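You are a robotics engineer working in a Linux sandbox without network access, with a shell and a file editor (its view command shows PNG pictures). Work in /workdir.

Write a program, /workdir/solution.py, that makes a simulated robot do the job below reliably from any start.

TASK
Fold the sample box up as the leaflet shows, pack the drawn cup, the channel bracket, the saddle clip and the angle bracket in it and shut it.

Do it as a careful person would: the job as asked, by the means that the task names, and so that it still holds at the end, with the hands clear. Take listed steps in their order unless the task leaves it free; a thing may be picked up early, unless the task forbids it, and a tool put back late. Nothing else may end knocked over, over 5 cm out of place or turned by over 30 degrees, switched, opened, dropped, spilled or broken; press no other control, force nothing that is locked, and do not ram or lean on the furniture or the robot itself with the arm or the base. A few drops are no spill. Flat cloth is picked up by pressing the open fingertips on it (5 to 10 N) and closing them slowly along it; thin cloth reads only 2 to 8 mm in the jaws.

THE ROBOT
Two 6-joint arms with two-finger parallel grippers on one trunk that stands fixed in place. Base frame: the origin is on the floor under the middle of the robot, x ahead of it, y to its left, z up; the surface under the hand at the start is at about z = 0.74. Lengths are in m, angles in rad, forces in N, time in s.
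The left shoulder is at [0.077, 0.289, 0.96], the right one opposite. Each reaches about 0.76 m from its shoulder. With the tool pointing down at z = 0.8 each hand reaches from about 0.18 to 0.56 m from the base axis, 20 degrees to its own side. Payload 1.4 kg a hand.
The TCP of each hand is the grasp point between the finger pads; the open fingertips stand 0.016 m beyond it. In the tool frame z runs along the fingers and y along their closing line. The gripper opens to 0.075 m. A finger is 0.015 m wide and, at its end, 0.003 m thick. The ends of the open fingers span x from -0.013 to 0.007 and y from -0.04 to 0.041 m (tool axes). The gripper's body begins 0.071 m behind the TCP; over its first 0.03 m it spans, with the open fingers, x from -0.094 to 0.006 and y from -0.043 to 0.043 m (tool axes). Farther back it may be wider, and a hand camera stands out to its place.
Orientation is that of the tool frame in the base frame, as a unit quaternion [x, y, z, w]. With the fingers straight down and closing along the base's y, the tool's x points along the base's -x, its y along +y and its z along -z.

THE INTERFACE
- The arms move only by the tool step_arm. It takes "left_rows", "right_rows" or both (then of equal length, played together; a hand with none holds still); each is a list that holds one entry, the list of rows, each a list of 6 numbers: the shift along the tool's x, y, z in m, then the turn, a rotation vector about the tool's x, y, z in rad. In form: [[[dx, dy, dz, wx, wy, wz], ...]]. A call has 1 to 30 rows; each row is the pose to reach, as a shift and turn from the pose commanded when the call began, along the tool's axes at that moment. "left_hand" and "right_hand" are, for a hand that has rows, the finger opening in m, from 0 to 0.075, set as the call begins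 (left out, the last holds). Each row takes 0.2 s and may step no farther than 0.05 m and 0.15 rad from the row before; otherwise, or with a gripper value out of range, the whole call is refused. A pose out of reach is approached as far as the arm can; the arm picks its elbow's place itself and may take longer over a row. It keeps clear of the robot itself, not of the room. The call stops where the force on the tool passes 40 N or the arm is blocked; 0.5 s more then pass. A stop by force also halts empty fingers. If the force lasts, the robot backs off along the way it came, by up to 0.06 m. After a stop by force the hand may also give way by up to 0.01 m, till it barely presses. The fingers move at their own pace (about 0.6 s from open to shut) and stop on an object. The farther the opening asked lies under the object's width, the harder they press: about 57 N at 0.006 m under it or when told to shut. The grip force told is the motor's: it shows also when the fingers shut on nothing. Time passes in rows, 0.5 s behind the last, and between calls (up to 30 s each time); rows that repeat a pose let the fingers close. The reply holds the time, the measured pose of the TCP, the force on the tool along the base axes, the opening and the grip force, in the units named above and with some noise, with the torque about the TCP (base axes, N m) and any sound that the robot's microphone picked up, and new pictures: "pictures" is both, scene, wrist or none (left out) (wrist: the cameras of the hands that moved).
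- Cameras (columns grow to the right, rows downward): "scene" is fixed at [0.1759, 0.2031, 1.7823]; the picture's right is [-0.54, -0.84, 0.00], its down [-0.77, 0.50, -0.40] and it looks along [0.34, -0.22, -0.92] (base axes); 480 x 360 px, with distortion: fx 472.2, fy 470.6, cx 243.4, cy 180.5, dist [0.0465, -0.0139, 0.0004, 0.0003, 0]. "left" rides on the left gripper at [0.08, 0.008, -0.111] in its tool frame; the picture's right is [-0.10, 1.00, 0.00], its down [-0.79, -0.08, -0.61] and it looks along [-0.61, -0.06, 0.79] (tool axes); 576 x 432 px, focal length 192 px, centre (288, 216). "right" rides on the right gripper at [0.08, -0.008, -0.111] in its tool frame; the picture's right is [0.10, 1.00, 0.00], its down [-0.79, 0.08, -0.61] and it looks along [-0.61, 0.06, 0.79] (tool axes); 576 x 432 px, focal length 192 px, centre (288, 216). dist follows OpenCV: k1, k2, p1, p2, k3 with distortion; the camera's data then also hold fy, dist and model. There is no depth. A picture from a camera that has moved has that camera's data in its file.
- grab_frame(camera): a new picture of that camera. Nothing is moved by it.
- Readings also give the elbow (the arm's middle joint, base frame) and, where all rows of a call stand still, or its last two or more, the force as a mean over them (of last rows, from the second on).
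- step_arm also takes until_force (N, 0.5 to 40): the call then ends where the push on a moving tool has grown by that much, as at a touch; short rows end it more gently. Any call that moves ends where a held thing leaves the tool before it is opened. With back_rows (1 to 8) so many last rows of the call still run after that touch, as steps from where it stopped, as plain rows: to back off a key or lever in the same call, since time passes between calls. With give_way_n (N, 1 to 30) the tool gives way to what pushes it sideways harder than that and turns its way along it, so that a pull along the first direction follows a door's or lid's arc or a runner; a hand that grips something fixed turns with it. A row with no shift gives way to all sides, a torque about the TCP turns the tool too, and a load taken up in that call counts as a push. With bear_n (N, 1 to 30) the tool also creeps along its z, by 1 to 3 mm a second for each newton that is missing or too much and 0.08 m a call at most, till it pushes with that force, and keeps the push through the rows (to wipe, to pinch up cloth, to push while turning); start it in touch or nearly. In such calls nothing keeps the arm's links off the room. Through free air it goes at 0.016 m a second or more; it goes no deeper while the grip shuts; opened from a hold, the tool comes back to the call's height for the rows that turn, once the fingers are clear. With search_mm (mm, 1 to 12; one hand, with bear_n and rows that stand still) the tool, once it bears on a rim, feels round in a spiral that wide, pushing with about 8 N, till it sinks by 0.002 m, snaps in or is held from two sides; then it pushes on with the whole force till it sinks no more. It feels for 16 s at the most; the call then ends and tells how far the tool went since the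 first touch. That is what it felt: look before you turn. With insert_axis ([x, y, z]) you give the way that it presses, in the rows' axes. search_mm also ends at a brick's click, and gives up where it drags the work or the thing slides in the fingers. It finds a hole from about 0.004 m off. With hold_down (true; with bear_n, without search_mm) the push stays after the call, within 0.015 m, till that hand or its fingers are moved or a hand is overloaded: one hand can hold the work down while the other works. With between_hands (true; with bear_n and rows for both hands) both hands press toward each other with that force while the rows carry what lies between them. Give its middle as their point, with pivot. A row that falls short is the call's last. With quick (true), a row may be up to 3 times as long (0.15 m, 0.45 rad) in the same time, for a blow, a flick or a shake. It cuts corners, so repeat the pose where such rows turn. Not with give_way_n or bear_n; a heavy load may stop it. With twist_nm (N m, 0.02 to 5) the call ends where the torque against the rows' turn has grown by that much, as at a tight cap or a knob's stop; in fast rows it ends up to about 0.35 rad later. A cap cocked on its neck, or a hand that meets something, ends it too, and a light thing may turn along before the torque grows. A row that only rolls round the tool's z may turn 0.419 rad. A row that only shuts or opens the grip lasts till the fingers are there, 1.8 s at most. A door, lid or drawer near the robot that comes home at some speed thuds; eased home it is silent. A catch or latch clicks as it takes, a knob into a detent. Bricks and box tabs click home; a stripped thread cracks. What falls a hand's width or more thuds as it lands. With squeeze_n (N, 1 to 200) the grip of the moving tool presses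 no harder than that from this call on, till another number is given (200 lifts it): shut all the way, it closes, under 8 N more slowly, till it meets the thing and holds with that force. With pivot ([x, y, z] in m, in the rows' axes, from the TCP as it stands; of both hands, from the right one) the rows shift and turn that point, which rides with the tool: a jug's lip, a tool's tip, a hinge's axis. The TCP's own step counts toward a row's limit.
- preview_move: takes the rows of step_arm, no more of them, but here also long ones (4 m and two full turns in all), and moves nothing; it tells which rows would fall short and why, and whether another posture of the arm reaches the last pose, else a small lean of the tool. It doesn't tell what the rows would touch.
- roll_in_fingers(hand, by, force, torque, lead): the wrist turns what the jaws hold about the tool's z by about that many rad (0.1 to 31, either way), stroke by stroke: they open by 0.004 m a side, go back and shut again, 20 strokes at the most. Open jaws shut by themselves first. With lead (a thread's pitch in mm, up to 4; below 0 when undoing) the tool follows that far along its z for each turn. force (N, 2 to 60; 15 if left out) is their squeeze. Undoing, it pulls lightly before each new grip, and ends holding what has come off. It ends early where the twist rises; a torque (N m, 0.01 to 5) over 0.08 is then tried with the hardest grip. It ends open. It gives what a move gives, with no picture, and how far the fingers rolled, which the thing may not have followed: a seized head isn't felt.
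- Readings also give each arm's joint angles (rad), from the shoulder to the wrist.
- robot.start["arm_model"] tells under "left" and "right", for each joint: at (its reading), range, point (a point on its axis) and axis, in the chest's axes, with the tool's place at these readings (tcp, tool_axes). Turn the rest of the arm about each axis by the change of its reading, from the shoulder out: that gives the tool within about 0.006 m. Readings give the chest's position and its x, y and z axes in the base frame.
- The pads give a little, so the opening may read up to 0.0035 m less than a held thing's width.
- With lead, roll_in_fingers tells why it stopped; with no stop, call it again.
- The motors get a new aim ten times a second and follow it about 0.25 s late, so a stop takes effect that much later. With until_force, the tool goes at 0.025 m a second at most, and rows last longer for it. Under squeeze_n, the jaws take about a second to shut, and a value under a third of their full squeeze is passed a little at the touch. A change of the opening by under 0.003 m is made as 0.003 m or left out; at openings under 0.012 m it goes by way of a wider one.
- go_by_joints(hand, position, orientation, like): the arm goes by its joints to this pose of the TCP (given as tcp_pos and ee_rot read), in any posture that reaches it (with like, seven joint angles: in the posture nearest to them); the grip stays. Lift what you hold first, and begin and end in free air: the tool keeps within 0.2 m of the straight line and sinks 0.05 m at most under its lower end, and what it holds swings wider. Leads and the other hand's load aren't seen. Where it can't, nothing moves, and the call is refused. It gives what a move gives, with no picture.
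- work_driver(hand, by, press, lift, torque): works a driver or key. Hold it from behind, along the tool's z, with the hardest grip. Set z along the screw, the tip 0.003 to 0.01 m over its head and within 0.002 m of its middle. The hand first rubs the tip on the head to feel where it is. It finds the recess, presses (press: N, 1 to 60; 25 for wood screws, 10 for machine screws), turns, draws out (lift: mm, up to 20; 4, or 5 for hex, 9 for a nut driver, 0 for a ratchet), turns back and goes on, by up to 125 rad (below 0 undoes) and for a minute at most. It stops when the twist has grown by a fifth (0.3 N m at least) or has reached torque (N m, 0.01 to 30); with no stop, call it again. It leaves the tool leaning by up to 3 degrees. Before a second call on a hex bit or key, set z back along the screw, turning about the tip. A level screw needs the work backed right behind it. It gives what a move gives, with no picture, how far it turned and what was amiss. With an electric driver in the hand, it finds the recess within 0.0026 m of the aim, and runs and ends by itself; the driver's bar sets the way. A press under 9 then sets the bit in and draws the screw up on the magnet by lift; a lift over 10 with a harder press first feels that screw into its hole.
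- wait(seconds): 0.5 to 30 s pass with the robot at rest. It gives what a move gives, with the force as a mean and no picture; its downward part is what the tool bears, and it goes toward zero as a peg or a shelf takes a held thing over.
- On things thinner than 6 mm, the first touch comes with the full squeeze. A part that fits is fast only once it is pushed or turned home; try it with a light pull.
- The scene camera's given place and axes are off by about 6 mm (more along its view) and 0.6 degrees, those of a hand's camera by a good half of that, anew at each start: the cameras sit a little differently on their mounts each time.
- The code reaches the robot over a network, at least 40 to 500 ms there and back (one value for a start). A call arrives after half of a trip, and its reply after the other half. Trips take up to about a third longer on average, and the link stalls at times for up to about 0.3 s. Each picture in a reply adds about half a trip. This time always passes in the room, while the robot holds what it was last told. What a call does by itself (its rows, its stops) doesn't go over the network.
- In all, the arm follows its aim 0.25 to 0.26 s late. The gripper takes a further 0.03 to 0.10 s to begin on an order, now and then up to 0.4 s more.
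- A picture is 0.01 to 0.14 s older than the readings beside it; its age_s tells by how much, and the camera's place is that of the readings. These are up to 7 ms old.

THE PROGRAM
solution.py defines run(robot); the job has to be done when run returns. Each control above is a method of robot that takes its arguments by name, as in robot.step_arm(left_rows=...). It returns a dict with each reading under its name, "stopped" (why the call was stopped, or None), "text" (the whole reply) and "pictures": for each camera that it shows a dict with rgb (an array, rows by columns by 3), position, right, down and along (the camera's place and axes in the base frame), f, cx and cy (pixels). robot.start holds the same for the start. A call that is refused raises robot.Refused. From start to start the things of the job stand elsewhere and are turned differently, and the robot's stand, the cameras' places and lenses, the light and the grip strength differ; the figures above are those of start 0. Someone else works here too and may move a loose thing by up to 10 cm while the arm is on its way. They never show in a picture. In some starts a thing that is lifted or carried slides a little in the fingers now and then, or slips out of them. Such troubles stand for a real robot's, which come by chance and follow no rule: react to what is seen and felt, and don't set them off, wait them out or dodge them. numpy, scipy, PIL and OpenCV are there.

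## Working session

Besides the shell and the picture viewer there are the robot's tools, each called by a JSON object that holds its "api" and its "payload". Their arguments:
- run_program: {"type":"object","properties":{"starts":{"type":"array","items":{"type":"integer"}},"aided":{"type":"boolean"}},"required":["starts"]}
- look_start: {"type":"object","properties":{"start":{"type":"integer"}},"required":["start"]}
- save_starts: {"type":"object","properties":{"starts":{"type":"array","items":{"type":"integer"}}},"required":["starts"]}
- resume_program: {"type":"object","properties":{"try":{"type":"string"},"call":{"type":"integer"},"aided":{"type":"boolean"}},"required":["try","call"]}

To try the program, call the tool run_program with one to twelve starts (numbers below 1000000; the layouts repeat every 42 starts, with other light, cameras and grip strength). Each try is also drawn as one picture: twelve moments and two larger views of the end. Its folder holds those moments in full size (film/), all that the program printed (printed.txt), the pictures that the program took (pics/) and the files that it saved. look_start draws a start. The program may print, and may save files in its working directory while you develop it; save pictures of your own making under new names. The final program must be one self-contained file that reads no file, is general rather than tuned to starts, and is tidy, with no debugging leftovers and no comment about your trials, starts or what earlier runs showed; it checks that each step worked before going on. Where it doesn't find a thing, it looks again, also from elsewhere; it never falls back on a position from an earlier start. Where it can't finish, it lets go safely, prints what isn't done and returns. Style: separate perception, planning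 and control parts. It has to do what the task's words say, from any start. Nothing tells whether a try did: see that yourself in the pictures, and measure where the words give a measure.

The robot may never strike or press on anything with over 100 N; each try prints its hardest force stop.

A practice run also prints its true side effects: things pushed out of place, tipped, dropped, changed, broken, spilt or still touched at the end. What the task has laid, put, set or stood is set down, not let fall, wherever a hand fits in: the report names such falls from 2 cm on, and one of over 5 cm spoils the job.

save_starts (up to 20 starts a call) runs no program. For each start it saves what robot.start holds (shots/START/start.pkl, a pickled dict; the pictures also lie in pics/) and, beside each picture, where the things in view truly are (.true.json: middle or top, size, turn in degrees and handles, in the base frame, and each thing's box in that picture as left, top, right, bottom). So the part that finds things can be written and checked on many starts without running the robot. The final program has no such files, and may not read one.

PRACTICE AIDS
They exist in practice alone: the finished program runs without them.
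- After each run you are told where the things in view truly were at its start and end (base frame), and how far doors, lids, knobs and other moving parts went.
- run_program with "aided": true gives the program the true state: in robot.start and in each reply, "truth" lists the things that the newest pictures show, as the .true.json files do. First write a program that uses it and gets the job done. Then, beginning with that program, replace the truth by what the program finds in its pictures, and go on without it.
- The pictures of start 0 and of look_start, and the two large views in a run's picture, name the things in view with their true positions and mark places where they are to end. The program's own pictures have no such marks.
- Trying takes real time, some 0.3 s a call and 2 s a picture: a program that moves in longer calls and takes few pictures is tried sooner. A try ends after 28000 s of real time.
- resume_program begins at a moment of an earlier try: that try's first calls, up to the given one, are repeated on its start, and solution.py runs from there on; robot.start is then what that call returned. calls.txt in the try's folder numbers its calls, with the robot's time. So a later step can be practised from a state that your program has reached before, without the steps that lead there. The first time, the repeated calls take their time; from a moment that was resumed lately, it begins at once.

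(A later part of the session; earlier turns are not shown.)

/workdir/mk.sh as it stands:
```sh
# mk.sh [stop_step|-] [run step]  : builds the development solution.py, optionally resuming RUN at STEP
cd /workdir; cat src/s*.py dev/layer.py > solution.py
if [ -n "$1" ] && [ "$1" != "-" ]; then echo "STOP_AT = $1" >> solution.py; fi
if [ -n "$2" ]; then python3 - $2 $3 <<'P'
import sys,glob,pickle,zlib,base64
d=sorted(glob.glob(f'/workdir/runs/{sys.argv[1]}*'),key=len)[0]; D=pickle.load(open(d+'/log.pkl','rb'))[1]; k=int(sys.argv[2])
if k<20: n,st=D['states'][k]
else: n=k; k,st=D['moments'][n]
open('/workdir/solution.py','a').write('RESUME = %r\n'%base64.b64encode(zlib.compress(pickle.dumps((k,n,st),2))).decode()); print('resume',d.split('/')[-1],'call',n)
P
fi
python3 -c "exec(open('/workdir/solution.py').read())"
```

```bash
cd /workdir; cat src/s9b_job.py
```

```text
# ======================================================================================== the job

# Where a closed hand holds the box down: place, the fingers' way, the camera's side and the force, all in the box's axes.
HOLDS = {'base': ((-13, 40, 3), (0.1, -0.85, -1), (-1, 0, 0), (0, 0, -28)),
         'back of the base': ((-11, 69, 3), (0.28, -0.8, -1), (-1, -0.15, 0), (0, 0, -28)),
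         'lid': ((-13, 150, 3), (0.27, 0.92, -1), (-1, -0.13, 0), (0, 0, -25)),
         'lid further out': ((-13, 166, 3), (0.27, 0.85, -1), (-1, -0.13, 0), (0, 0, -25)),
         'rim': ((-5, -61, 55), (0.3, 2.2, -1), (-1, 0, 0), (0, 0, -20)),
         'rim further out': ((35, -61, 55), (0.3, 2.2, -1), (-1, 0, 0), (0, 3, -18))}
FRONT_FOLDS = {('front',): np.r_[0:70:3, 78, 84, 90], ('rim', 'inner'): np.r_[0:70:3.7, 80, 90]}
LID_FOLDS = {('back',): np.arange(0, 97, 6), ('lid',): np.arange(-6, 97, 6)}


class Job:
    """The steps. Each first looks how things stand, does what is left to do, and ends only when it has seen the result."""

    def __init__(self, robot):
        self.calibration = Calibration()
        self.rig = Rig(robot, self.calibration)
        self.eyes, self.room, self.arms = Eyes(self.rig), Room(), list(self.rig.arms.values())
        self.holds, self.standing = {}, set()

    def steps(self):
        return [('find the blank and the parts', self.survey), ('make room', self.make_room),
                ('fold up the sides', self.fold_sides), ('turn in the front ears', self.fold_front_ears),
                ('roll and lock the front wall', self.fold_front), ('turn in the back ears', self.fold_back_ears),
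                ('fold the wings and the flap', self.fold_lid_edges), ('raise the back wall', self.raise_back),
                ('pack the parts', self.pack), ('shut the lid', self.shut)]

    def work(self):
        steps = self.steps()
        while steps and self.attempt(*steps[0]):
            steps.pop(0)
        self.let_go()
        print('Not done: ' + ', '.join(title for title, _ in steps) + '.' if steps else 'The box is folded, packed and shut.')

    def attempt(self, title, step):
        for _ in range(5):
            try:
                step()
                return True
            except (Trouble, self.rig.robot.Refused) as trouble:
                print(f'Trying to {title}: {trouble}')
                self.let_go()
        return False

    @property
    def box(self):
        return self.room.box

    @property
    def lid_arm(self):
        return self.rig.arms['left' if self.box.mirror > 0 else 'right']

    @property
    def front_arm(self):
        return self.lid_arm.other

    # ---- moving about

    def travel(self, arm, p, R, gap=None, point=TIP, load=None):
        if self.holds.pop(arm.hand, None):
            arm.rise(0.02)
        arm.use_point(point)
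        arm.wobble = np.zeros(6)
        arm.move(*route(arm, p, R, self.room, arm.opening if gap is None else max(arm.opening, gap), load), gap=gap)
        arm.anchor()

    def rest(self, *arms):
        for arm in sorted(arms, key=lambda arm: -SIDE[arm.hand] * arm.goal[0][1]):
            p, R = rest_pose(arm.hand)
            if np.linalg.norm(arm.goal[0] - p) > 0.001:
                self.travel(arm, p, R)

    def let_go(self):
        """Opens the fingers a little, backs both hands off the work and takes them aside."""
        self.holds.clear()
        for _ in range(3):
            try:
                for arm in sorted(self.arms, key=lambda arm: -arm.goal[0][2]):
                    arm.use_point(TIP)
                    p, R = arm.pose()
                    arm.move((p, R), gap=min(FULL_GAP, arm.opening + 0.01), squeeze_n=200, hold=2)
                    arm.move((p + np.clip(TABLE + 0.2 - p[2], 0, 0.07) * unit(UP - R[:, 2]), R), step=0.015)
                self.rest(*self.arms)
                return
            except (Stopped, self.rig.robot.Refused):
                continue

    def hold(self, arm, name):
        """Holds the box down with this arm, having taken the other one aside."""
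        place, z, x, force = HOLDS[name]
        if self.holds.get(arm.hand) == name:
            return
        self.rest(arm.other)
        self.approach(arm, lambda box: (box.at(*place) + 0.04 * UP, box.tool(z, x)), gap=0.0)
        arm.move(gap=0.0, squeeze_n=200)
        press(arm, self.box.at(*place), self.box.tool(z, x), self.box.way(*force))
        self.holds[arm.hand] = name

    # ---- looking at the box

    def look(self, arm, *searches, also=()):
        """Updates the box, and the arm's place against it, from that arm's camera and any further views; searches for it if it has been moved.

        Gives the share of the outline that was seen where it was expected.
        """
        views = [self.eyes.view(arm.hand), *also]
        box = track_box(views, self.box, self.calibration, searches)
        quality, amount = box_quality(views, box)
        if quality < 0.6 or amount < 25:
            views += [self.eyes.view(camera) for camera in ('scene', arm.other.hand) if camera not in self.holds]
            moved = search_box(views, box, 0.14, box.yaw + rad(np.arange(-45, 46, 3)))
            box = max((track_box(views, guess, self.calibration, searches) for guess in (self.box, moved)), key=lambda guess: box_score(views, guess))
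            box = track_box(views, box, self.calibration, searches)
            if max(box_quality(seen, box)[0] for seen in (views, views[:1])) < 0.45:
                raise Trouble('the box does not look as it should')
        sought = {name: box.folds[name] for ranges in searches for names in ranges for name in names}
        self.room.move_box(self.box.changed(box.middle, box.yaw, sought))
        arm.wobble = views[0].wobble
        return quality

    def approach(self, arm, pose_for, *searches, gap=None, point=TIP, also=()):
        """Goes to a pose that depends on the box and looks from there; follows if the box is elsewhere."""
        for _ in range(3):
            before = self.box
            self.travel(arm, *pose_for(before), gap, point)
            self.look(arm, *searches, also=also)
            if np.linalg.norm(self.box.middle - before.middle) < 0.015:
                return
            if self.holds:
                raise Trouble('the box has slipped')
        raise Trouble('the box does not stay in its place')

    def survey(self):
        """Finds the blank, calibrates arms and cameras on it, and maps the table and the parts."""
        self.rest(*self.arms)
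        self.calibration.values[:] = 0
        views = [self.eyes.view(camera) for camera in ('scene', *SIDE)]
        box = search_box(views, Box((0.42, 0), 0, 1), 0.3, rad(np.arange(-180, 180, 5)))
        if np.cos(box.yaw) < 0:
            box = Box(box.middle, wrap(box.yaw + np.pi), -1)
        kept = []
        for arm in self.arms:
            for p, R in survey_poses(arm.hand, box):
                if arm.slack(p, R) > -0.1:
                    self.travel(arm, p, R)
                    views.append(self.eyes.view(arm.hand))
                    if register(views[-1], box, self.calibration):
                        kept.append(views[-1])
                        box = fit_box(kept, box, self.calibration, (3, 3), shift=0.03, wobble=0.002, calibrate=True)
            self.rest(arm)
        views.append(self.eyes.view('scene'))
        kept += [view for view in (views[0], views[-1]) if register(view, box, self.calibration)]
        if min(sum(view.camera == hand for view in kept) for hand in SIDE) < 5:
            raise Trouble('the blank is not seen well enough')
        box = fit_box(kept, box, self.calibration, (3, 3, 3), shift=0.03, wobble=0.002, calibrate=True)
        if max(abs(view.wobble).max() for view in kept) > 0.012:
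            raise Trouble('the blank has moved while it was measured')
        for view in views:
            self.calibration.place(view)
        table = Table(views, box)
        self.room.table, self.room.box = table, box
        self.room.parts = share_out(fit_parts(views, table, SHAPES, likely_places(views, table)), {}, 0.4)

    def bring_box(self, work):
        """Takes the box to the station for a stage of the work, unless it is there: by a wall if one stands."""
        arm = self.front_arm
        for _ in range(10):
            goal = station(self.box, self.room.table, work)
            if np.linalg.norm(goal.middle - self.box.middle) < 0.009 and abs(self.box.yaw) < rad(3) and not snag(self.box, self.room.table, work):
                return
            wall = next((name for name in ('front', 'far side') if name in self.standing), None)
            if wall:
                self.rest(arm.other)
                self.approach(arm, lambda box: wall_pose(box, wall, 60), gap=0.035)
                slide(arm, self.box, wall, goal)
                self.room.move_box(self.box.towards(goal, 1))
            else:
                strokes, after = plan_drag(arm, self.lid_arm, self.room, goal)
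                for dragger, (start, _, R) in strokes.items():
                    self.travel(dragger, start + 0.03 * UP, R, 0.0)
                drag(self.rig, strokes)
                self.room.move_box(after)
            self.look(arm)
        raise Trouble('the box does not come to its place')

    # ---- parts

    def note_parts(self, views, near=None):
        """Updates the parts that any of the views shows, near a place or anywhere. Gives their names."""
        known, table, fits = self.room.parts, self.room.table, []
        names = [name for name in SHAPES if near is None or name not in known or np.linalg.norm(known[name].middle - near) < 0.2]
        expected = [] if near is None else [known[name].middle for name in names if name in known]
        for view in views:
            places = likely_places([view], table, near, 0.13)[:6] + expected
            fits += fit_parts([view], table, names, [self.room.on_floor(place) for place in places])
        found = share_out(fits, known, 0.45)
        known.update(found)
        return set(found)

    def search_parts(self):
        """Looks over the whole table for parts."""
        views = []
        for arm in self.arms:
            self.rest(arm.other)
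            for x, y in ((0.21, 0.45), (0.45, 0.55), (0.62, 0.4), (0.6, 0.15), (0.23, 0.15)):
                for p, R in viewpoints(arm.hand, np.array([x, y * SIDE[arm.hand], TABLE]))[:1]:
                    self.travel(arm, p, R)
                    views.append(self.eyes.view(arm.hand))
        self.rest(*self.arms)
        self.note_parts(views + [self.eyes.view('scene')])

    def locate(self, name):
        """Makes sure where a part is by a close look; searches the table if it is not about where it was."""
        for _ in range(3):
            if name in self.room.parts:
                place = self.room.parts[name].middle
                arm = min(self.arms, key=lambda arm: np.linalg.norm(place - shoulder(arm.hand)))
                self.rest(arm.other)
                for p, R in viewpoints(arm.hand, place):
                    self.travel(arm, p, R)
                    if name in self.note_parts([self.eyes.view(arm.hand)], place):
                        return
                del self.room.parts[name]
            self.search_parts()
        raise Trouble(f'the {name} is not to be found')

    def work_area(self):
        return swept_area(self.box, [station(self.box, self.room.table, work) for work in STATIONS])

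    def park_places(self, name):
        area = self.work_area()
        return lambda arm: parking_places(arm, self.room.parts[name], self.room, area)

    def reach_for(self, name, places_for):
        """Takes a hand over a part and makes sure from there where it lies. Gives the grip and the part's target, or None if there is none."""
        seen = hidden = False
        for _ in range(7):
            part = self.room.parts[name]
            plan = plan_carry(part, self.arms, self.room, places_for)
            if plan is None:
                return None
            arm, (p, R) = plan[0].arm, plan[0].pose(plan[0].part, 0.035)
            if seen and np.linalg.norm(arm.goal[0] - p) < 0.02 and np.linalg.norm(turn_between(arm.goal[1], R)) < 0.35:
                return plan
            self.rest(arm.other)
            self.travel(arm, p, R, plan[0].gap)
            if hidden:
                return plan
            seen = name in self.note_parts([self.eyes.view(arm.hand)], part.middle)
            if not seen:
                self.locate(name)
            hidden = np.linalg.norm(self.room.parts[name].middle - part.middle) < (0.004 if seen else 0.012)
        raise Trouble(f'the {name} does not stay in its place')

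    def over_box(self, grip, target):
        """Takes a held part over its target in the box and looks at the box from there. Gives the target as it is then."""
        before = self.box
        self.travel(grip.arm, *grip.pose(target, 0.07), load=grip.load())
        self.look(grip.arm)
        if np.linalg.norm(self.box.middle - before.middle) > 0.025 or abs(self.box.yaw - before.yaw) > 0.2:
            raise Trouble('the box has been moved')
        return target.moved(before, self.box)

    def deliver(self, grip, target):
        self.travel(grip.arm, *grip.pose(target, 0.02), load=grip.load())
        set_down(grip, target)
        self.room.parts[target.name] = target

    def carry(self, name, places_for):
        """Takes a part to one of some places. Tells whether there was a way; the room then has the part where it was last seen."""
        plan = self.reach_for(name, places_for)
        if plan is None:
            return False
        grip, target = plan
        arm = grip.arm
        del self.room.parts[name]
        try:
            if take(grip):
                self.deliver(grip, self.over_box(grip, target) if self.box.holds(target) else target)
            else:
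                self.room.parts[name] = grip.part
        except Trouble as trouble:
            self.room.parts[name] = Part(name, self.room.on_floor(arm.pose()[0]), 0, match=0)
            if 'left the tool' not in str(trouble) and arm.opening < grip.width + 0.005:
                del self.room.parts[name]
                self.deliver(grip, grip.part)
            raise
        place = self.room.parts[name]
        self.travel(arm, *grip.pose(place, 0.07))
        if name not in self.note_parts([self.eyes.view(arm.hand)], place.middle):
            self.locate(name)
        return True

    def in_the_way(self, part):
        """Whether a part lies where the box has to go, or too far off to be taken from above."""
        return from_shoulder(part.middle) > 0.48 or np.linalg.norm(self.work_area() - part.middle[:2], axis=1).min() < 0.052

    def confirm_parts(self, least):
        """Takes a close look at each part that has not been seen so well."""
        for name in SHAPES:
            if name not in self.room.parts or self.room.parts[name].match < least:
                self.locate(name)

    def make_room(self):
        self.confirm_parts(0.55)
        for _ in range(12):
            waiting = sorted(filter(self.in_the_way, self.room.parts.values()), key=lambda part: part.middle[0])
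            if not waiting:
                return
            if not any(self.carry(part.name, self.park_places(part.name)) for part in waiting):
                break
        raise Trouble('a part cannot be moved aside')

    def pack(self):
        self.rest(*self.arms)
        self.confirm_parts(0.45)
        for _ in range(14):
            name = next((name for name in SHAPES if not well_packed(self.box, self.room.parts[name])), None)
            if name is None:
                return
            if not (self.carry(name, lambda arm: packing_places(arm, self.room.parts[name], self.room)) or self.carry(name, self.park_places(name))):
                raise Trouble(f'there is no grip on the {name}')
        raise Trouble('the parts do not get into the box')

    # ---- folds

    def expect(self, folds):
        self.room.box = self.box.changed(folds=folds)

    def look_at_panel(self, arm, name):
        """Gives the fold of a side, a wing or the flap. A low one shows best from within, a standing one from above."""
        for _ in range(2):
            low = self.box.folds[name] < 40
            ears = [{(panel.name,): np.arange(-60, 100, 4)} for panel in PANELS if panel.parent == name and not low]
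            self.approach(arm, lambda box: (Crease(box, name).at(-30 if low else 20, 0, 75), Crease(box, name).tool(0)),
                          {(name,): np.arange(0, 60 if low else 125, 4)}, *ears, gap=0.06)
            if low == (self.box.folds[name] < 40):
                break
        return self.box.folds[name]

    def start_panel(self, arm, name, behind):
        if self.box.folds[name] < 40 and self.look_at_panel(arm, name) < 8:
            self.expect({name: 12})
            loosen(arm, Crease(self.box, name), (16, 24), behind)

    def fold_up(self, arm, name, enough, top):
        """Pushes a started panel over until it stays at about the given fold at least."""
        for pushes in range(4):
            angle = self.look_at_panel(arm, name)
            if angle >= enough - 2 * max(pushes - 1, 0):
                self.standing.add(name)
                return
            if pushes and angle < 8:
                break
            top = min(top + (pushes > 1 and angle > 50) * (3 + enough - angle), 170)
            self.expect({name: enough + 5})
            push_over(arm, Crease(self.box, name), max(angle, 12), top)
        raise Trouble(f'the {name} does not stay up')

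    def fold_sides(self):
        for name, work, top in (('far side', 'far side', 153), ('near side', 'walls', 151)):
            if name not in self.standing:
                self.bring_box(work)
                self.hold(self.lid_arm, 'back of the base')
                self.start_panel(self.front_arm, name, 16)
                self.fold_up(self.front_arm, name, 83, top)

    def fold_ear(self, arm, name, enough, top):
        """Turns an ear in until it stays square: one that sticks out would jam the wall that comes up behind it."""
        side = name.split()[0] + ' side'
        for turns in range(4):
            self.approach(arm, lambda box: ear_pose(box, name, 45, height=51, turn=ear_range(arm, box.changed(folds={name: 0}), name, top)[0] + 30),
                          {(side,): np.arange(66, 110, 4)}, {(name,): np.arange(-60, 125, 3)}, gap=0.04)
            box = self.box
            if box.folds[name] >= enough - 2 * max(turns - 1, 0):
                return
            top = min(top + (box.folds[name] > 70) * (3 + enough - box.folds[name]), 166)
            self.expect({name: enough + 3})
            turn_ear(arm, box, name, top)
        raise Trouble(f'the {name} does not stay in')

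    def fold_front_ears(self):
        self.bring_box('walls')
        self.hold(self.lid_arm, 'back of the base')
        for end in ENDS:
            self.fold_ear(self.front_arm, end + ' front ear', 84, 152)

    def look_at_front(self, arm):
        """Finds how the front wall and the inner wall stand. From one place alone, different folds look alike."""
        self.travel(arm, *over_front(self.box, 60))
        self.approach(arm, over_front, FRONT_FOLDS, also=[self.eyes.view(arm.hand)])

    def fold_front(self):
        """Rolls the front wall over the ears until both of its tabs have clicked into the base."""
        arm, remedies = self.front_arm, itertools.cycle((press_rim, pinch_home))
        square = {name: 90 for name in ('near side', 'far side', 'near front ear', 'far front ear')}
        locked = {**square, 'front': 90, 'rim': 85, 'inner': 95}
        self.bring_box('walls')
        self.hold(self.lid_arm, 'base')
        for _ in range(9):
            if self.rig.clicks > 1:
                self.expect(locked)
                self.approach(arm, over_front)
                self.standing.add('front')
                return
            self.look_at_front(arm)
            box = self.box
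            wall, bend = box.folds['front'], box.folds['rim'] + box.folds['inner']
            if wall > 78 and bend > 150:
                self.expect(locked)
                next(remedies)(arm, box)
            elif wall > 35 and bend > 35:
                self.expect(locked)
                roll_over(arm, box)
            elif bend > 45:
                self.expect({'front': 52})
                push_over(arm, Crease(box, 'front'), max(wall, 12), 88, beyond=30)
            elif wall + bend > 22 and wall > 7:
                self.expect({'front': 52, 'rim': 30, 'inner': 20})
                FrontLift(arm, box, 0.032).crease_rim()
            else:
                if 2 * wall + bend < 10:
                    loosen(arm, Crease(box, 'inner'), (22, 31), 18)
                    box = box.changed(folds={'front': 0, 'rim': 3, 'inner': 9})
                self.expect({'front': 15, 'rim': 8, 'inner': 12})
                FrontLift(arm, box, 0.014).begin()
        raise Trouble('the front wall does not lock')

    def fold_back_ears(self):
        self.bring_box('back ears')
        self.hold(self.front_arm, 'rim')
        for end in ENDS:
            self.fold_ear(self.lid_arm, end + ' back ear', 88, 160)

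    def fold_lid_edges(self):
        self.bring_box('lid')
        self.rest(self.front_arm)
        for name in ('far wing', 'flap'):
            self.start_panel(self.lid_arm, name, 18)
        # Those strokes make the box creep, which may bring the near wing's edge to where the table ends.
        if self.look_at_panel(self.lid_arm, 'near wing') < 8 and snag(self.box, self.room.table, 'lid'):
            self.bring_box('lid')
            self.rest(self.front_arm)
        self.start_panel(self.lid_arm, 'near wing', 18)
        for name, holder, enough, top in (('near wing', 'lid', 93, 164), ('far wing', 'lid', 93, 164), ('flap', 'lid further out', 58, 113)):
            if name not in self.standing:
                self.hold(self.front_arm, holder)
                self.fold_up(self.lid_arm, name, enough, top)

    def look_at_lid(self):
        self.approach(self.lid_arm, lambda box: wing_pose(box, min(lid_slope(box), 70), back=85), LID_FOLDS, gap=0.035)

    def lift_lid(self):
        """Swings up a lid that lies too low for a finger to get behind it. The box would tip unless held by its front wall."""
        arm, holder = self.lid_arm, self.front_arm
        self.rest(arm)
        self.approach(holder, lambda box: wall_pose(box, 'front', 60, along=30), gap=0.035)
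        pinch_wall(holder, self.box, 'front', 50, along=30)
        holder.move((*holder.goal[:2], -14 * UP))
        self.holds[holder.hand] = 'front wall'
        for lifts in itertools.count():
            self.look_at_lid()
            if is_raised(self.box):
                break
            if lifts == 3:
                self.expect({end + ' back ear': 80 for end in ENDS})
                raise Trouble('the lid does not come up')
            lift_by_wing(arm, self.box)
            self.expect({'back': 25, 'lid': 0})
        release_wall(holder)
        self.holds.clear()

    def sweep_lid(self, last):
        """Raises the lid until it leans in by the last angle, and leaves the hand bearing on it."""
        arm = self.lid_arm
        if not is_raised(self.box):
            self.lift_lid()
        self.hold(self.front_arm, 'rim further out')
        self.look_at_lid()
        if not is_raised(self.box):
            raise Trouble('the lid has sunk back')
        p, R = sweep_pose(self.box, *sweep_folds(self.box, last)[0])
        self.travel(arm, p + self.box.way(0, 0.018, 0.06), R, 0.07, Crease(self.box, 'back').fingertip(0.07, outer=True))
        sweep(arm, self.box, last)

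    def raise_back(self):
        if min(self.box.folds[end + ' back ear'] for end in ENDS) < 82:
            self.fold_back_ears()
        self.bring_box('shut')
        self.sweep_lid(20)
        self.rig.wait(6)
        ease_back(self.lid_arm, self.box, 20)
        self.expect({'back': 43, 'lid': 7})
        self.rest(self.lid_arm)
        self.approach(self.front_arm, lambda box: wall_pose(box, 'front', 60), LID_FOLDS)
        if self.box.folds['back'] < 20:
            raise Trouble('the back wall does not stay raised')

    def shut(self):
        arm, backing = self.front_arm, self.lid_arm
        if lid_slope(self.box) < 75:
            self.bring_box('shut')
        else:
            self.look_at_lid()
            if self.box.is_shut:
                return
        self.sweep_lid(46)
        self.expect({'back': 88, 'lid': 46})
        if self.look(backing, {('back',): np.arange(76, 95, 3), ('lid',): np.arange(30, 66, 3)}) < 0.7:
            self.look(backing, LID_FOLDS)
        if self.box.folds['back'] < 70:
            raise Trouble('the back wall has not come up')
        straddle(backing, self.box)
        self.expect({'back': 90, 'lid': 60})
        point = Crease(self.box, 'back').fingertip(0.06, outer=True)
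        self.holds.clear()
        p, R, _ = arm.goal
        arm.move((p, R), (p + self.box.way(0, -0.005, 0.008), R), (p + self.box.way(0, -0.08, 0.03), R), step=0.015)
        self.approach(arm, lambda box: tuck_pose(box, 52, 138, 0, height=45)[:2], {('lid',): np.arange(36, 76, 3)}, gap=0.06, point=point)
        tuck_in(arm, backing, self.box)
        self.expect({'back': 90, 'lid': 90, 'flap': 88, 'near wing': 92, 'far wing': 92})
        self.rest(backing)
        self.rig.wait(10)
        if self.look(arm) < 0.88:
            self.look(arm, LID_FOLDS, {('flap',): np.arange(-20, 100, 6)})
        if not self.box.is_shut:
            raise Trouble('the lid has not stayed shut')


def run(robot):
    Job(robot).work()
```

```bash
cd /workdir; (timeout 200 python3 dev/dry2.py 10 22 2>&1 | tail -15); sh mk.sh 5 069_start21 381; echo "MAX_TRIES=5" >> solution.py; ls runs | tail -14
```

```text
22 edge 0.24 t1134 calls 543 looks 77 cpu 29 angl0 sadl0 drar0 char0 sadl0 angl0
     wall::travel room -0.003; flap::travel room -0.003; wall::lift_by_wing arms 0.011; lid::tuck_in arms 0.024
resume 069_start21 call 381
068_start840039
068_start995
069_start21
069_start22
069_start45
069_start47
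069_start50
069_start51
069_start53
069_start56
069_start57
069_start67
069_start69
069_start75
```

```bash
cd /workdir; cat src/s9a_moves.py
```

```text
# ======================================================================================== control: moves on card and parts

class Crease:
    """A crease as a hand works on it: a point of it, the way out over the flat panel, and the way along it to the hand's camera."""
    SITES = {'inner': ((-12, -139.4), (0, -1), (-1, 0), 46.6, 0), 'front': ((-5, -81.6), (0, -1), (-1, 0), 51, 0),
             'back': ((-15, 81.6), (0, 1), (-1, 0), 51.1, 12), 'flap': ((-12, 285.7), (0, 1), (-1, 0), 42.8, 0)}
    for end, s in ENDS.items():
        SITES.update({end + ' side': ((s * 86.6, -55), (s, 0), (0, -1), 51, 10), end + ' wing': ((s * 82.1, 249), (s, 0), (0, 1), 42.9, 12),
                      end + ' front ear': ((s * 86.6, -78.2), (s, 0), (0, -1), 51, 0), end + ' back ear': ((s * 86.6, 78.2), (s, 0), (0, 1), 51, 0)})

    def __init__(self, box, name):
        origin, outward, along, self.length, self.lean = self.SITES[name]
        self.origin, self.outward, self.along = box.at(*origin, 1.5), box.way(*outward, 0), box.way(*along, 0)

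    def way(self, angle):
        return self.outward * np.cos(rad(angle)) + UP * np.sin(rad(angle))

    def at(self, reach, angle=0, height=0):
        return self.origin + (self.way(angle) * reach + UP * height) / 1000

    def polar(self, place):
        """The angle and the reach of a place, as at() takes them."""
        out, up = (place - self.origin) @ self.outward, (place - self.origin) @ UP
        return 90 - np.degrees(np.arctan2(out, up)), 1000 * np.hypot(out, up)

    def tool(self, tilt):
        return frame(-self.way(90 + tilt) * np.cos(rad(self.lean)) - self.along * np.sin(rad(self.lean)), self.along)

    def fingertip(self, gap, outer):
        """The lowest corner of the finger on the panel's side of the hand, or of the other one."""
        return np.array([0.004 * (self.lean > 0), np.sign(self.tool(0)[:, 1] @ self.outward) * (gap if outer else -gap) / 2, TIP[2]])

    def beyond(self, wall, bend, reach):
        """A place on the outer face of the panel that follows this crease's wall, when the two are bent against each other."""
        return self.at(self.length, wall) + (reach * self.way(wall + bend) + 1.5 * self.way(wall + bend - 90)) / 1000

    def on_inner(self, wall, bend, reach):
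        """The same for the inner wall, which follows the front wall by way of the rim."""
        return self.beyond(wall, bend, reach) + 0.0068 * self.way(wall + bend / 2)


def press(arm, p, R, force):
    """Comes down on a place and bears on it."""
    arm.move((p + 0.01 * UP, R))
    arm.settle()
    arm.move((p, R), (p, R, force), step=0.008, hold=1)


def drag(rig, strokes):
    """Presses both hands' closed fingertips on the flat blank and takes it along."""
    down = -9 * UP
    rig.move({arm: [(start + 0.02 * UP, R), (start, R), (start, R, down)] for arm, (start, _, R) in strokes.items()}, step=0.01, hold=1)
    pulls = {arm: down + 5 * unit(end - start) for arm, (start, end, _) in strokes.items()}
    rig.move({arm: [(start, R, pulls[arm]), (end, R, pulls[arm])] for arm, (start, end, R) in strokes.items()}, step=0.012, hold=1)
    ends = {arm: (np.r_[arm.pose()[0][:2], end[2]], R) for arm, (_, end, R) in strokes.items()}
    rig.move({arm: [(p, R, down), (p, R), (p + 0.06 * UP, R)] for arm, (p, R) in ends.items()})


def wall_pose(box, name, height=0, along=0):
    """The pose for pinching the front wall or the far side from above."""
    return box.at(*{'front': (along, -78.2), 'far side': (86.6, along - 10)}[name], 36 + height), Crease(box, name).tool(0)


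def pinch_wall(arm, box, name, squeeze, along=0):
    arm.move(wall_pose(box, name, 40, along), wall_pose(box, name, 0, along), gap=0.035, step=0.015)
    arm.settle()
    arm.move(gap=0.0, squeeze_n=squeeze, hold=6)


def release_wall(arm):
    arm.move(arm.goal[:2], gap=0.035, squeeze_n=200, hold=2)
    arm.rise(0.06)


def slide(arm, box, name, goal):
    """Pinches a standing wall and slides the box to the goal by it."""
    pinch_wall(arm, box, name, 30)
    arm.move(*[wall_pose(box.towards(goal, share), name) for share in np.linspace(0, 1, 5)], step=0.015, turn=0.05, hold=1)
    arm.settle()
    release_wall(arm)


def stroke(arm, crease, angle, behind, tilt):
    """One fingertip holds the card down behind the crease; the other hooks the flat panel's cut edge, and the hand tips it up.

    Tells whether the edge stayed on the finger.
    """
    gap = min(FULL_GAP, (crease.length + behind + 7) / 1000)
    p, level, tipped, force = crease.at(-behind, 0, 1.5), crease.tool(tilt), crease.tool(angle), -25 * UP
    pull = force - 3 * crease.outward
    arm.use_point(crease.fingertip(gap, outer=False))
    arm.move((p + 0.02 * UP, level), gap=gap)
    arm.anchor()
    press(arm, p, level, force)
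    # The outer fingertip sticks on the table until the tipping has eased it, so the tipping begins slowly.
    arm.point = crease.fingertip(gap - 0.006, outer=False)
    arm.move((p, level, pull), (p, crease.tool(5), pull), gap=0.02, squeeze_n=12, turn=0.01)
    arm.point = crease.fingertip(max(arm.opening, gap - 0.01), outer=False)
    # An arm that ends a call far behind its command counts as blocked, so the call ends with less force.
    arm.move(*[(p, tipped, pull)] * 6, (p, tipped, 0.55 * pull), turn=0.05)
    hooked = arm.opening > 0.03
    arm.move((p, tipped), (p + 0.007 * UP, tipped), (p + 0.03 * UP, tipped), gap=gap, step=0.012)
    return hooked


def loosen(arm, crease, angles, behind):
    """Strokes a flat panel up to each of the angles, after which its edge stays clear of the table."""
    for angle in angles:
        if not any(stroke(arm, crease, angle, behind, tilt) for tilt in (-3.2, -4.8, -2)):
            raise Trouble('the finger slips off the edge of the card')


def push_over(arm, crease, start, top, beyond=6):
    """Comes down beyond a raised panel's edge, gets a fingertip under it and pushes it over to top, from where it springs back."""
    gap, R, length = (crease.length + 8) / 1000, crease.tool(0), crease.length
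    height = length * np.sin(rad(start))

    def tip(angle):
        depth = np.clip(height - 4, 0 if angle < 60 else 10, 12)
        return (crease.at(length, angle, -depth) if angle < 90 else crease.at(length - depth, angle)) + 0.0015 * crease.way(angle - 90)

    arm.use_point(crease.fingertip(gap, outer=True))
    arm.move((crease.at(length + beyond, 0, 15 + height), R), gap=gap, squeeze_n=200)
    arm.move((tip(start) + 0.006 * crease.outward, R), step=0.01)
    arm.settle()
    onward = 0.0
    for i, angle in enumerate([start, *np.arange(start + 10, 76, 12)]):
        onward += 2.5 * (i == 1)
        arm.move((tip(angle), R, onward * crease.way(angle + 90) - np.interp(angle, (20, 70), (7, 2)) * crease.way(angle)), step=0.006)
        onward = np.clip(onward + 0.8 * arm.lack(crease.way(angle + 90))[0] * (i > 0), 0, 8)
    onward, inward, radius, aim, dwell = max(onward, 3), 2.0, length - 10, None, 0
    for _ in range(20):
        now, reach = crease.polar(arm.pose()[0])
        dwell += now > top - 3 or dwell > 0
        if dwell > 4:
            break
        onward = np.clip(onward + (0 if aim is None else np.clip(0.25 * (aim - now), -2, 1.8)), 0, 15)
        inward, aim = np.clip(inward + 0.3 * (reach - radius), -5, 5), min(now + 12, top)
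        arm.move((crease.at(radius, aim), R, onward * crease.way(now + 96) - inward * crease.way(now)), step=0.006, hold=3 * (dwell > 0))
    arm.move(*[(tip(angle) + 0.006 * crease.way(angle - 90), R) for angle in np.arange(top, 65, -12)], step=0.012)
    arm.rise(0.03)


def ear_pose(box, name, angle, side=88, height=0, turn=None):
    """The pose for pinching an ear from above. The hand is turned to suit the ear's fold, or else by turn."""
    crease, s = Crease(box, name), ENDS[name.split()[0]]

    def way(fold):
        return crease.along * np.cos(rad(fold)) + crease.way(side + 90) * np.sin(rad(fold))

    return crease.at(34 + height, side) + way(angle) * (0.038 + 0.006 * s), frame(-crease.way(88), s * way(angle if turn is None else turn))


def ear_range(arm, box, name, top):
    """The first and the last fold up to top at which the wrist can follow an ear."""
    within = [angle for angle in np.arange(top, max(0, box.folds[name]) - 2, -2)[::-1] if arm.slack(*ear_pose(box, name, angle)) > 0.02]
    if len(within) < 10:
        raise Trouble(f'the {name} is out of reach')
    return within[0], within[-1]


def turn_ear(arm, box, name, top):
    """Pinches an ear and turns it far in, so that it springs back to about square."""
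    now, side = box.folds[name], box.folds[name.split()[0] + ' side']
    first, last = ear_range(arm, box, name, top)
    arm.move(ear_pose(box, name, now, side, 35, first), gap=0.04, squeeze_n=200)
    arm.move(ear_pose(box, name, now, side, 0, first), step=0.015)
    arm.move(ear_pose(box, name, first, side), gap=0.0, hold=3)
    arm.move(*[ear_pose(box, name, angle) for angle in np.linspace(first, last, 21)], turn=0.14)
    arm.rig.wait(5)
    arm.move(*[ear_pose(box, name, angle) for angle in np.linspace(last, 95, 8)], turn=0.14)
    arm.move(gap=0.024, hold=1)
    arm.move(ear_pose(box, name, 95, height=45))


def over_front(box, out=0):
    """A pose from which the hand's camera sees the front wall, so much farther out than where the hand works on it."""
    return box.at(-8, -135 - out + 0.5 * box.folds['front'], 75 + 0.4 * box.folds['front']), Crease(box, 'front').tool(0)


class FrontLift:
    """Lifts the front wall by the inner wall's edge with the outer fingertip. Folds are (wall, bend of the inner wall against it)."""
    GAP, TILT = 0.06, -10

    def __init__(self, arm, box, depth):
        self.arm, self.crease = arm, Crease(box, 'front')
        self.R, self.start = self.crease.tool(self.TILT), (box.folds['front'], box.folds['rim'] + box.folds['inner'])
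        self.depth = min(depth, self.edge(*self.start)[2] - TABLE - 0.0015)

    def edge(self, wall, bend):
        return self.crease.on_inner(wall, bend, 46.6)

    def tip(self, wall, bend):
        if wall + bend < 90 + self.TILT:
            return self.edge(wall, bend) - self.depth * self.crease.way(90 + self.TILT)
        return self.crease.on_inner(wall, bend, 46.6 - 1000 * self.depth)

    def lift(self, *stages):
        arm, crease, way = self.arm, self.crease, [np.array(self.start)]
        arm.use_point(crease.fingertip(self.GAP, outer=True))
        arm.move((self.edge(*self.start) + 0.012 * crease.outward + 0.025 * UP, self.R), gap=self.GAP, squeeze_n=200)
        arm.move((self.tip(*self.start) + 0.007 * crease.outward, self.R), step=0.01)
        arm.settle()
        for stage in stages:
            way += list(np.linspace(way[-1], stage, 2 + int(abs(sum(stage) - sum(way[-1])) / 16))[1:])
        onward = inward = 0.0
        for i, folds in enumerate(way + way[-1:]):
            low = sum(folds) < 45
            out = unit(self.edge(*folds) - crease.origin) if low else crease.way(sum(folds))
            ahead = np.cross(np.cross(crease.outward, UP), out)
            onward, inward = onward + 1.2 * (i == 1), 4.5 if low else inward
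            arm.move((self.tip(*folds), self.R, onward * ahead - inward * out), step=0.006)
            more = (arm.lack(ahead)[0] * (i > 0), 0) if low else arm.lack(ahead, -out)
            onward, inward = np.clip(onward + 0.8 * more[0], 0, 9), np.clip(inward + 0.8 * more[1], -6, 8)

    def begin(self):
        """A first lift, after which the edge stands high enough for a deeper hold."""
        self.lift((35, 35))
        self.arm.rig.wait(3)
        self.arm.move(*[(self.tip(angle, angle) + 0.008 * self.crease.way(2 * angle - 90), self.R) for angle in np.linspace(35, 16, 6)], step=0.015)
        self.arm.move((self.arm.goal[0] + 0.04 * UP + 0.02 * self.crease.outward, self.R))

    def crease_rim(self):
        """Stands the wall up, then bends the inner wall over with a push close to the rim, so that the wall's top crease gives too."""
        self.lift((55, 25), (88, 22))
        arm, crease, top = self.arm, self.crease, self.crease.at(51, 90)
        force, aim = 3.0, None
        for _ in range(12):
            lever = arm.pose()[0] - top
            now = np.degrees(np.arctan2(-lever @ crease.outward, lever[2]))
            if now > 88:
                break
            if aim is not None:
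                force = np.clip(force + (2 if now < aim - 12 else 0.7 if now < aim - 6 else -0.7 if now > aim + 3 else 0), 0, 11)
            aim = min(max(now, 0) + 18, 95)
            arm.move((top + 0.019 * crease.way(90 + aim), self.R, force * crease.way(np.interp(now, (0, 30, 72, 78), (183, 212, 277, 283)))), step=0.006, hold=1)
        arm.rig.wait(3)
        arm.move(*[(arm.goal[0] + up * UP + out * crease.outward, self.R) for up, out in ((0.01, 0), (0.03, 0.02), (0.05, 0.07))], step=0.012)


def roll_over(arm, box):
    """The inner fingertip pushes the inner wall over and down while the outer one backs the front wall; then the tabs are drawn home."""
    crease, wall, bend = Crease(box, 'front'), box.folds['front'], box.folds['rim'] + box.folds['inner']
    tilt, gap, forces = np.interp(bend, (65, 100), (-12, -30)), 0.036, np.array([2.0, 0.0])
    R, upright = crease.tool(tilt), crease.tool(0)

    def push(reach, height, R, **options):
        arm.move((crease.at(reach, 0, height), R, -forces @ (UP, crease.outward)), step=0.005, **options)
        forces[:] = np.clip(forces + 0.8 * arm.lack(-UP, -crease.outward) * (1, height < 40), (-6 * (height < 25), -2), (14, 6))

    way = [crease.on_inner(*folds, 24) for folds in ((wall, bend), (wall / 2 + 45, bend + 10), (88, max(bend + 20, 75)))]
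    start = way[0] + 0.018 * crease.way(wall + bend - 90)
    arm.use_point(crease.fingertip(gap, outer=False))
    arm.move((start + 0.03 * UP, R), (start, R), gap=gap, squeeze_n=200, step=0.015)
    arm.move(*[(p, R) for p in way], step=0.008)
    arm.use_point(crease.fingertip(gap, outer=True))
    for i, height in enumerate([*np.linspace(np.clip(box.local(arm.goal[0])[2] - 4, 24, 56), 24, 5), 24]):
        push(2.5, height, crease.tool(min(0, tilt + 12 + 9 * i)))
    if arm.pose()[0][2] > TABLE + 0.04:
        raise Trouble('the inner wall does not go down')
    for gap, height in ((0.026, 20), (0.016, 16)):
        arm.point = crease.fingertip(gap, outer=True)
        push(1.5, height, upright, gap=gap, hold=2)
    draw_tabs(arm, crease)


def draw_tabs(arm, crease):
    """Astride the rolled front wall: pinches it flat, then slides down it with a light grip, which draws the tabs into their slots."""
    upright = crease.tool(0)
    arm.use_point(TIP)
    for _ in range(3):
        arm.move((crease.at(-2, 0, 16), crease.tool(-8)), gap=0.0, turn=0.035, hold=2)
        arm.move((crease.at(-3.4, 0, 16), upright), turn=0.05, hold=1)
        if arm.opening < 0.011:
            break
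    for squeeze in (12, 5):
        # The gripper leaves out a small change of its squeeze.
        if arm.grip > 20:
            arm.move(gap=0.0, squeeze_n=squeeze, hold=3)
    for force in (10, 15, 20, 25) * (0.005 < arm.opening < 0.013):
        arm.move((crease.at(-3.4, 0, 7), upright, -force * UP), step=0.005, hold=2)
        if arm.pose()[0][2] < TABLE + 0.009:
            break
    arm.move((arm.pose()[0], upright, -4 * UP), hold=1)
    arm.move(gap=0.03, squeeze_n=200, hold=2)
    arm.rise(0.08)


def pinch_home(arm, box):
    """Comes down astride a rolled front wall whose tabs have missed their slots, and draws them in."""
    crease = Crease(box, 'front')
    arm.move((crease.at(-2, 0, 80), crease.tool(0)), gap=0.035, squeeze_n=200)
    arm.move((crease.at(-2, 0, 16), crease.tool(0)), step=0.012)
    arm.settle()
    draw_tabs(arm, crease)


def press_rim(arm, box):
    """Pushes the rim down, harder and harder, until the tabs click."""
    p, R = box.at(0, -77.5, 54), box.tool((0, 0, -1), (-1, 0, 0))
    arm.move((p + 0.03 * UP, R), gap=0.0, squeeze_n=200, hold=1)
    press(arm, p, R, -10 * UP)
    for force in (18, 25, 30):
        arm.move((p, R, -force * UP), hold=5)
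        if arm.rig.clicks > 1:
            break
    arm.rise(0.04)


def wing_pose(box, wall, bend=0, back=0):
    """The pose for pinching the near wing while the back wall and the lid stand at these folds."""
    crease, angle = Crease(box, 'back'), wall + bend
    R = frame(-crease.way(90 + 0.2 * angle), crease.way(0.2 * angle))
    return crease.beyond(wall, bend, 77) + 0.063 * crease.along + 0.0295 * crease.way(angle + 90) - R[:, 2] * back / 1000, R


def lift_by_wing(arm, box):
    """Swings the lid up by its wing, which turns between the fingers, so that it stays raised."""
    start = box.folds['back'], box.folds['lid']
    arm.move(wing_pose(box, *start, back=40), gap=0.035, squeeze_n=12)
    arm.move(wing_pose(box, *start), step=0.015)
    arm.move(gap=0.0, hold=6)
    arm.move(*[wing_pose(box, *folds) for folds in np.linspace(start, (76, 0), 13)], step=0.02)
    arm.rig.wait(5)
    arm.move(*[wing_pose(box, angle) for angle in np.linspace(76, 44, 6)], step=0.02)
    arm.move(gap=0.03, squeeze_n=200, hold=2)
    arm.move(wing_pose(box, 44, back=85))


def lid_slope(box):
    """How steeply the lid's far edge stands over the back wall's foot."""
    return box.folds['back'] + 0.75 * box.folds['lid']


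def is_raised(box):
    """Whether a finger gets in behind the lid."""
    return box.folds['back'] > 12 and lid_slope(box) > 15


def sweep_pose(box, wall, bend):
    """The pose in which the outer fingertip bears on the lid from behind."""
    crease = Crease(box, 'back')
    if wall + bend < 85:
        return crease.beyond(wall, bend, 153) + 0.001 * crease.outward - 0.016 * crease.way(85), crease.tool(-5)
    return crease.beyond(wall, bend, 137), crease.tool(-5)


def sweep_folds(box, last):
    """The back wall's and the lid's folds on the way up from how they stand now."""
    start = np.array([box.folds['back'], box.folds['lid']])
    upright = (90, np.clip(start[1], 0, last))
    return [*np.linspace(start, upright, 2 + int(max(90 - start[0], 0) / 13)), *np.linspace(upright, (90, last), 4)[1:]]


def sweep(arm, box, last):
    """Pushes the lid up from behind until the back wall stands and the lid leans in by the last angle."""
    crease, folds = Crease(box, 'back'), sweep_folds(box, last)
    p, R = sweep_pose(box, *folds[0])
    arm.move((p + 0.016 * crease.outward + 0.04 * UP, R), (p + 0.012 * crease.outward - 0.005 * UP, R), step=0.015)
    for wall, bend in folds:
        arm.move((*sweep_pose(box, wall, bend), crease.way(wall + bend + 90) - 2 * crease.way(wall + bend) * (wall + bend < 50)), step=0.012, hold=1)


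def ease_back(arm, box, last):
    """After a sweep: lets the lid and the back wall spring back against the fingertip, and lifts off."""
    outward = Crease(box, 'back').outward
    poses = [sweep_pose(box, *folds) for folds in ((90, last), (90, 0), (70, 8), (50, 8), (40, 6))]
    arm.move(*[(p + 0.008 * outward, R) for p, R in poses], step=0.015)
    arm.move((arm.goal[0] + 0.015 * outward + 0.04 * UP, arm.goal[1]), (arm.goal[0] + 0.015 * outward + 0.1 * UP, arm.goal[1]))


def straddle_pose(box, bend):
    """The open hand across the hinge: the outer fingertip backs the back wall, the other one lies on the lid and keeps it at this fold."""
    wall, lid = np.array([83.6, 38.6]), np.array([-np.sin(rad(bend)), np.cos(rad(bend))])
    hinge = np.array([81.6, 52.6]) + 1.5 * lid[::-1] * (1, -1) - wall
    across = hinge + lid * (np.sqrt((hinge @ lid) ** 2 - hinge @ hinge + 70 ** 2) - hinge @ lid)
    return box.at(0, *wall), box.tool((0, -across[1], across[0]), (-1, 0, 0))


def straddle(arm, box):
    """After a sweep: slides the hand down to the hinge without letting the lid go."""
    p, R = straddle_pose(box, 50)
    arm.move((arm.goal[0], R))
    arm.move(*[(p + box.way(0, back, up), R) for back, up in ((0.012, 0.022), (0.014, 0), (0.002, 0))], step=0.015)
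    arm.move((*straddle_pose(box, 62), -2 * UP), turn=0.06)


def tuck_pose(box, bend, reach, tilt, force=(0, 0, 0), height=0):
    """A place on the lid for the front hand's inner fingertip, with the force to push with."""
    crease = Crease(box, 'back')
    return crease.beyond(90, bend, reach) + height / 1000 * UP, crease.tool(tilt), box.way(*force)


def tuck_in(arm, backing, box):
    """One fingertip presses the lid down while the other bends the flap in, until the flap has entered; then the lid goes flat."""
    crease, p, R = Crease(box, 'back'), *straddle_pose(box, 42)
    arm.move(tuck_pose(box, 52, 138, 0), tuck_pose(box, 60, 138, 0, (0, 0, -0.5)), tuck_pose(box, 66, 136, 0, (0, 0, -1)), step=0.012)
    down = 1.0
    for bend, reach, tilt, pull in ((66, 116, 0, 0.5), (66, 100, 0, 2.5), (66, 87, 0, 5), (67, 86, 2, 7), (71, 86, 5, 7), (76, 86, 8, 7), (80, 87, 11, 6), (80, 87, 11, 4)):
        arm.rig.move({arm: [tuck_pose(box, bend, reach, tilt, (0, pull, -down))], backing: [(p, R, box.way(0, -0.9 * pull, 0))]}, step=0.008, hold=1)
        down = np.clip(down + 0.8 * arm.lack(-UP)[0], 1, 8)
    arm.point = crease.fingertip(FULL_GAP, outer=True)
    arm.rig.move({arm: [tuck_pose(box, 80, 88, 8, (0, 0, -2.5))], backing: [(p, R)]}, gaps={arm: FULL_GAP}, hold=2)
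    arm.move(tuck_pose(box, 84, 90, 0, (0, 0, -3)), tuck_pose(box, 90, 90, -8, (0, 0, -6)), hold=3)
    arm.move(tuck_pose(box, 90, 92, -8, height=20), tuck_pose(box, 90, 108, 0, height=65), tuck_pose(box, 90, 130, 0, height=145), step=0.015)
    backing.move((p + box.way(0, 0.05, 0.05), R), (p + box.way(0, 0.1, 0.1), R))


def take(grip):
    """Closes on a part and lifts it just clear. Tells whether the fingers hold something of its width."""
    arm = grip.arm
    arm.move(grip.pose(grip.part, 0.026), gap=grip.gap)
    arm.settle()
    arm.move(grip.pose(grip.part), step=0.01)
    arm.settle()
    arm.move(gap=0.0, squeeze_n=30, hold=7)
    if not -0.005 < arm.opening - grip.width < 0.005:
        arm.move(gap=grip.gap, hold=2)
        arm.rise(0.04)
        return False
    arm.loaded = True
    arm.move(grip.pose(grip.part, 0.012), step=0.008)
    return True


def set_down(grip, target):
    """Lowers the held part until it stands, lets go and rises."""
    arm = grip.arm
    press(arm, *grip.pose(target), -1.5 * UP)
    arm.loaded = False
    arm.move(grip.pose(target), gap=grip.width + 0.011, hold=3)
    arm.move(grip.pose(target, 0.025), step=0.01)
```

{"api": "resume_program", "payload": {"try": "069_start21", "call": 381, "aided": true}}

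```text
start 21: the program ran to its end; ended at 861 s after 51 calls; force stops 0; side effects: sample box is still touched; picture: runs/070_start21/film.png
truly, at the start (base frame, m): sample box middle [0.318, -0.004, 0.741], turned 14.0 degrees; drawn cup middle [0.397, -0.306, 0.749], turned -85.0 degrees; sample box inside top [0.318, -0.002, 0.743], turned 14.0 degrees; channel bracket middle [0.307, -0.263, 0.749], turned -3.0 degrees; saddle clip middle [0.276, 0.425, 0.749], turned 88.0 degrees; angle bracket middle [0.195, 0.457, 0.749], turned 139.0 degrees; sample box left side middle [0.209, -0.031, 0.741], turned to 0.0 degrees (shut 90.0, open 0.0); sample box front wall middle [0.344, -0.108, 0.741], turned to -0.0 degrees (shut 90.0, open 0.0); sample box left front ear middle [0.236, -0.135, 0.741], turned to -0.0 degrees (shut 90.0, open 0.0); sample box wall top middle [0.352, -0.136, 0.741], turned to -0.0 degrees (shut 90.0, open 0.0); sample box inner wall middle [0.359, -0.163, 0.741], turned to -0.0 degrees (shut 90.0, open 0.0); sample box back wall middle [0.291, 0.1, 0.741], turned to -0.0 degrees (shut 90.0, open 0.0); sample box left back ear middle [0.183, 0.072, 0.741], turned to 0.0 degrees (shut 90.0, open 0.0); sample box right side middle [0.427, 0.024, 0.741], turned to 0.0 degrees (shut 90.0, open 0.0); sample box right front ear middle [0.453, -0.08, 0.741], turned to -0.0 degrees (shut 90.0, open 0.0); sample box lid middle [0.266, 0.199, 0.741], turned to 0.0 degrees (shut 90.0, open 0.0)
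truly, at the end (base frame, m): sample box middle [0.39, -0.038, 0.741], turned 2.0 degrees; drawn cup middle [0.434, -0.402, 0.749], turned -85.0 degrees; sample box inside top [0.39, -0.036, 0.743], turned 2.0 degrees; channel bracket middle [0.312, -0.407, 0.749], turned -3.0 degrees; saddle clip middle [0.276, 0.425, 0.749], turned 88.0 degrees; angle bracket middle [0.195, 0.457, 0.749], turned 139.0 degrees; sample box back wall middle [0.386, 0.069, 0.742], turned to 0.2 degrees (shut 90.0, open 0.0); sample box wall top middle [0.393, -0.116, 0.793], turned to 83.7 degrees (shut 90.0, open 0.0); sample box left side middle [0.303, -0.041, 0.767], turned to 89.0 degrees (shut 90.0, open 0.0); sample box left back ear middle [0.292, 0.064, 0.767], turned to -14.4 degrees (shut 90.0, open 0.0); sample box inner wall middle [0.393, -0.113, 0.768], turned to 95.5 degrees (shut 90.0, open 0.0); sample box front wall middle [0.393, -0.12, 0.767], turned to 89.5 degrees (shut 90.0, open 0.0); sample box left front ear middle [0.335, -0.118, 0.768], turned to 89.6 degrees (shut 90.0, open 0.0); sample box right side middle [0.477, -0.035, 0.767], turned to 89.0 degrees (shut 90.0, open 0.0); sample box right front ear middle [0.45, -0.114, 0.768], turned to 89.6 degrees (shut 90.0, open 0.0); sample box right back ear middle [0.479, 0.072, 0.767], turned to -12.4 degrees (shut 90.0, open 0.0)
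truly, parts that move: sample box left side turns from 90 (shut) to 0 (open) degrees: 0 at the start, 0 to 147.8 on the way, 89 at the end; sample box front wall turns from 90 (shut) to 0 (open) degrees: -0 at the start, -0.2 to 90.6 on the way, 89.5 at the end; sample box left front ear turns from 90 (shut) to 0 (open) degrees: -0 at the start, -31.9 to 152.3 on the way, 89.6 at the end; sample box wall top turns from 90 (shut) to 0 (open) degrees: -0 at the start, -0.1 to 106.3 on the way, 83.7 at the end; sample box inner wall turns from 90 (shut) to 0 (open) degrees: -0 at the start, -0.9 to 109.4 on the way, 95.5 at the end; sample box back wall turns from 90 (shut) to 0 (open) degrees: -0 at the start, -0.4 to 0.5 on the way, 0.2 at the end; sample box left back ear turns from 90 (shut) to 0 (open) degrees: 0 at the start, -31.9 to 0.2 on the way, -14.4 at the end; sample box right side turns from 90 (shut) to 0 (open) degrees: 0 at the start, 0 to 147 on the way, 89 at the end
```

```bash
cd /workdir; cat runs/070_start21/notes.txt | tail -60; cat runs/070_start21/printed.txt | tail
```

```text
[381 t774] === 4 roll and lock the front wall
[387 t782] look r1,r2 q0.87:248 at 389,-52,0 err 1,-2,-0 w2 fr=19(15) ri=37(59) in=30(11) ns=90(88) nfe=90(89) nbe=-15(-14) fs=90(88) ffe=90(89) fbe=-12(-12)
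[387 t782] push_over 19 88
[410 t821] look r3,r4 q0.88:253 at 390,-51,0 err 0,-1,-0 w1 fr=49(50) ri=49(59) in=29(11)
[410 t821] roll_over
[424 t847]    > heard: click, click
[432 t861] look r5 q0.88:130 at 390,-50,1 err 1,-0,0 w1 fr=90(90) ri=85(84) in=95(96)
[432 t861] cpu 8
```

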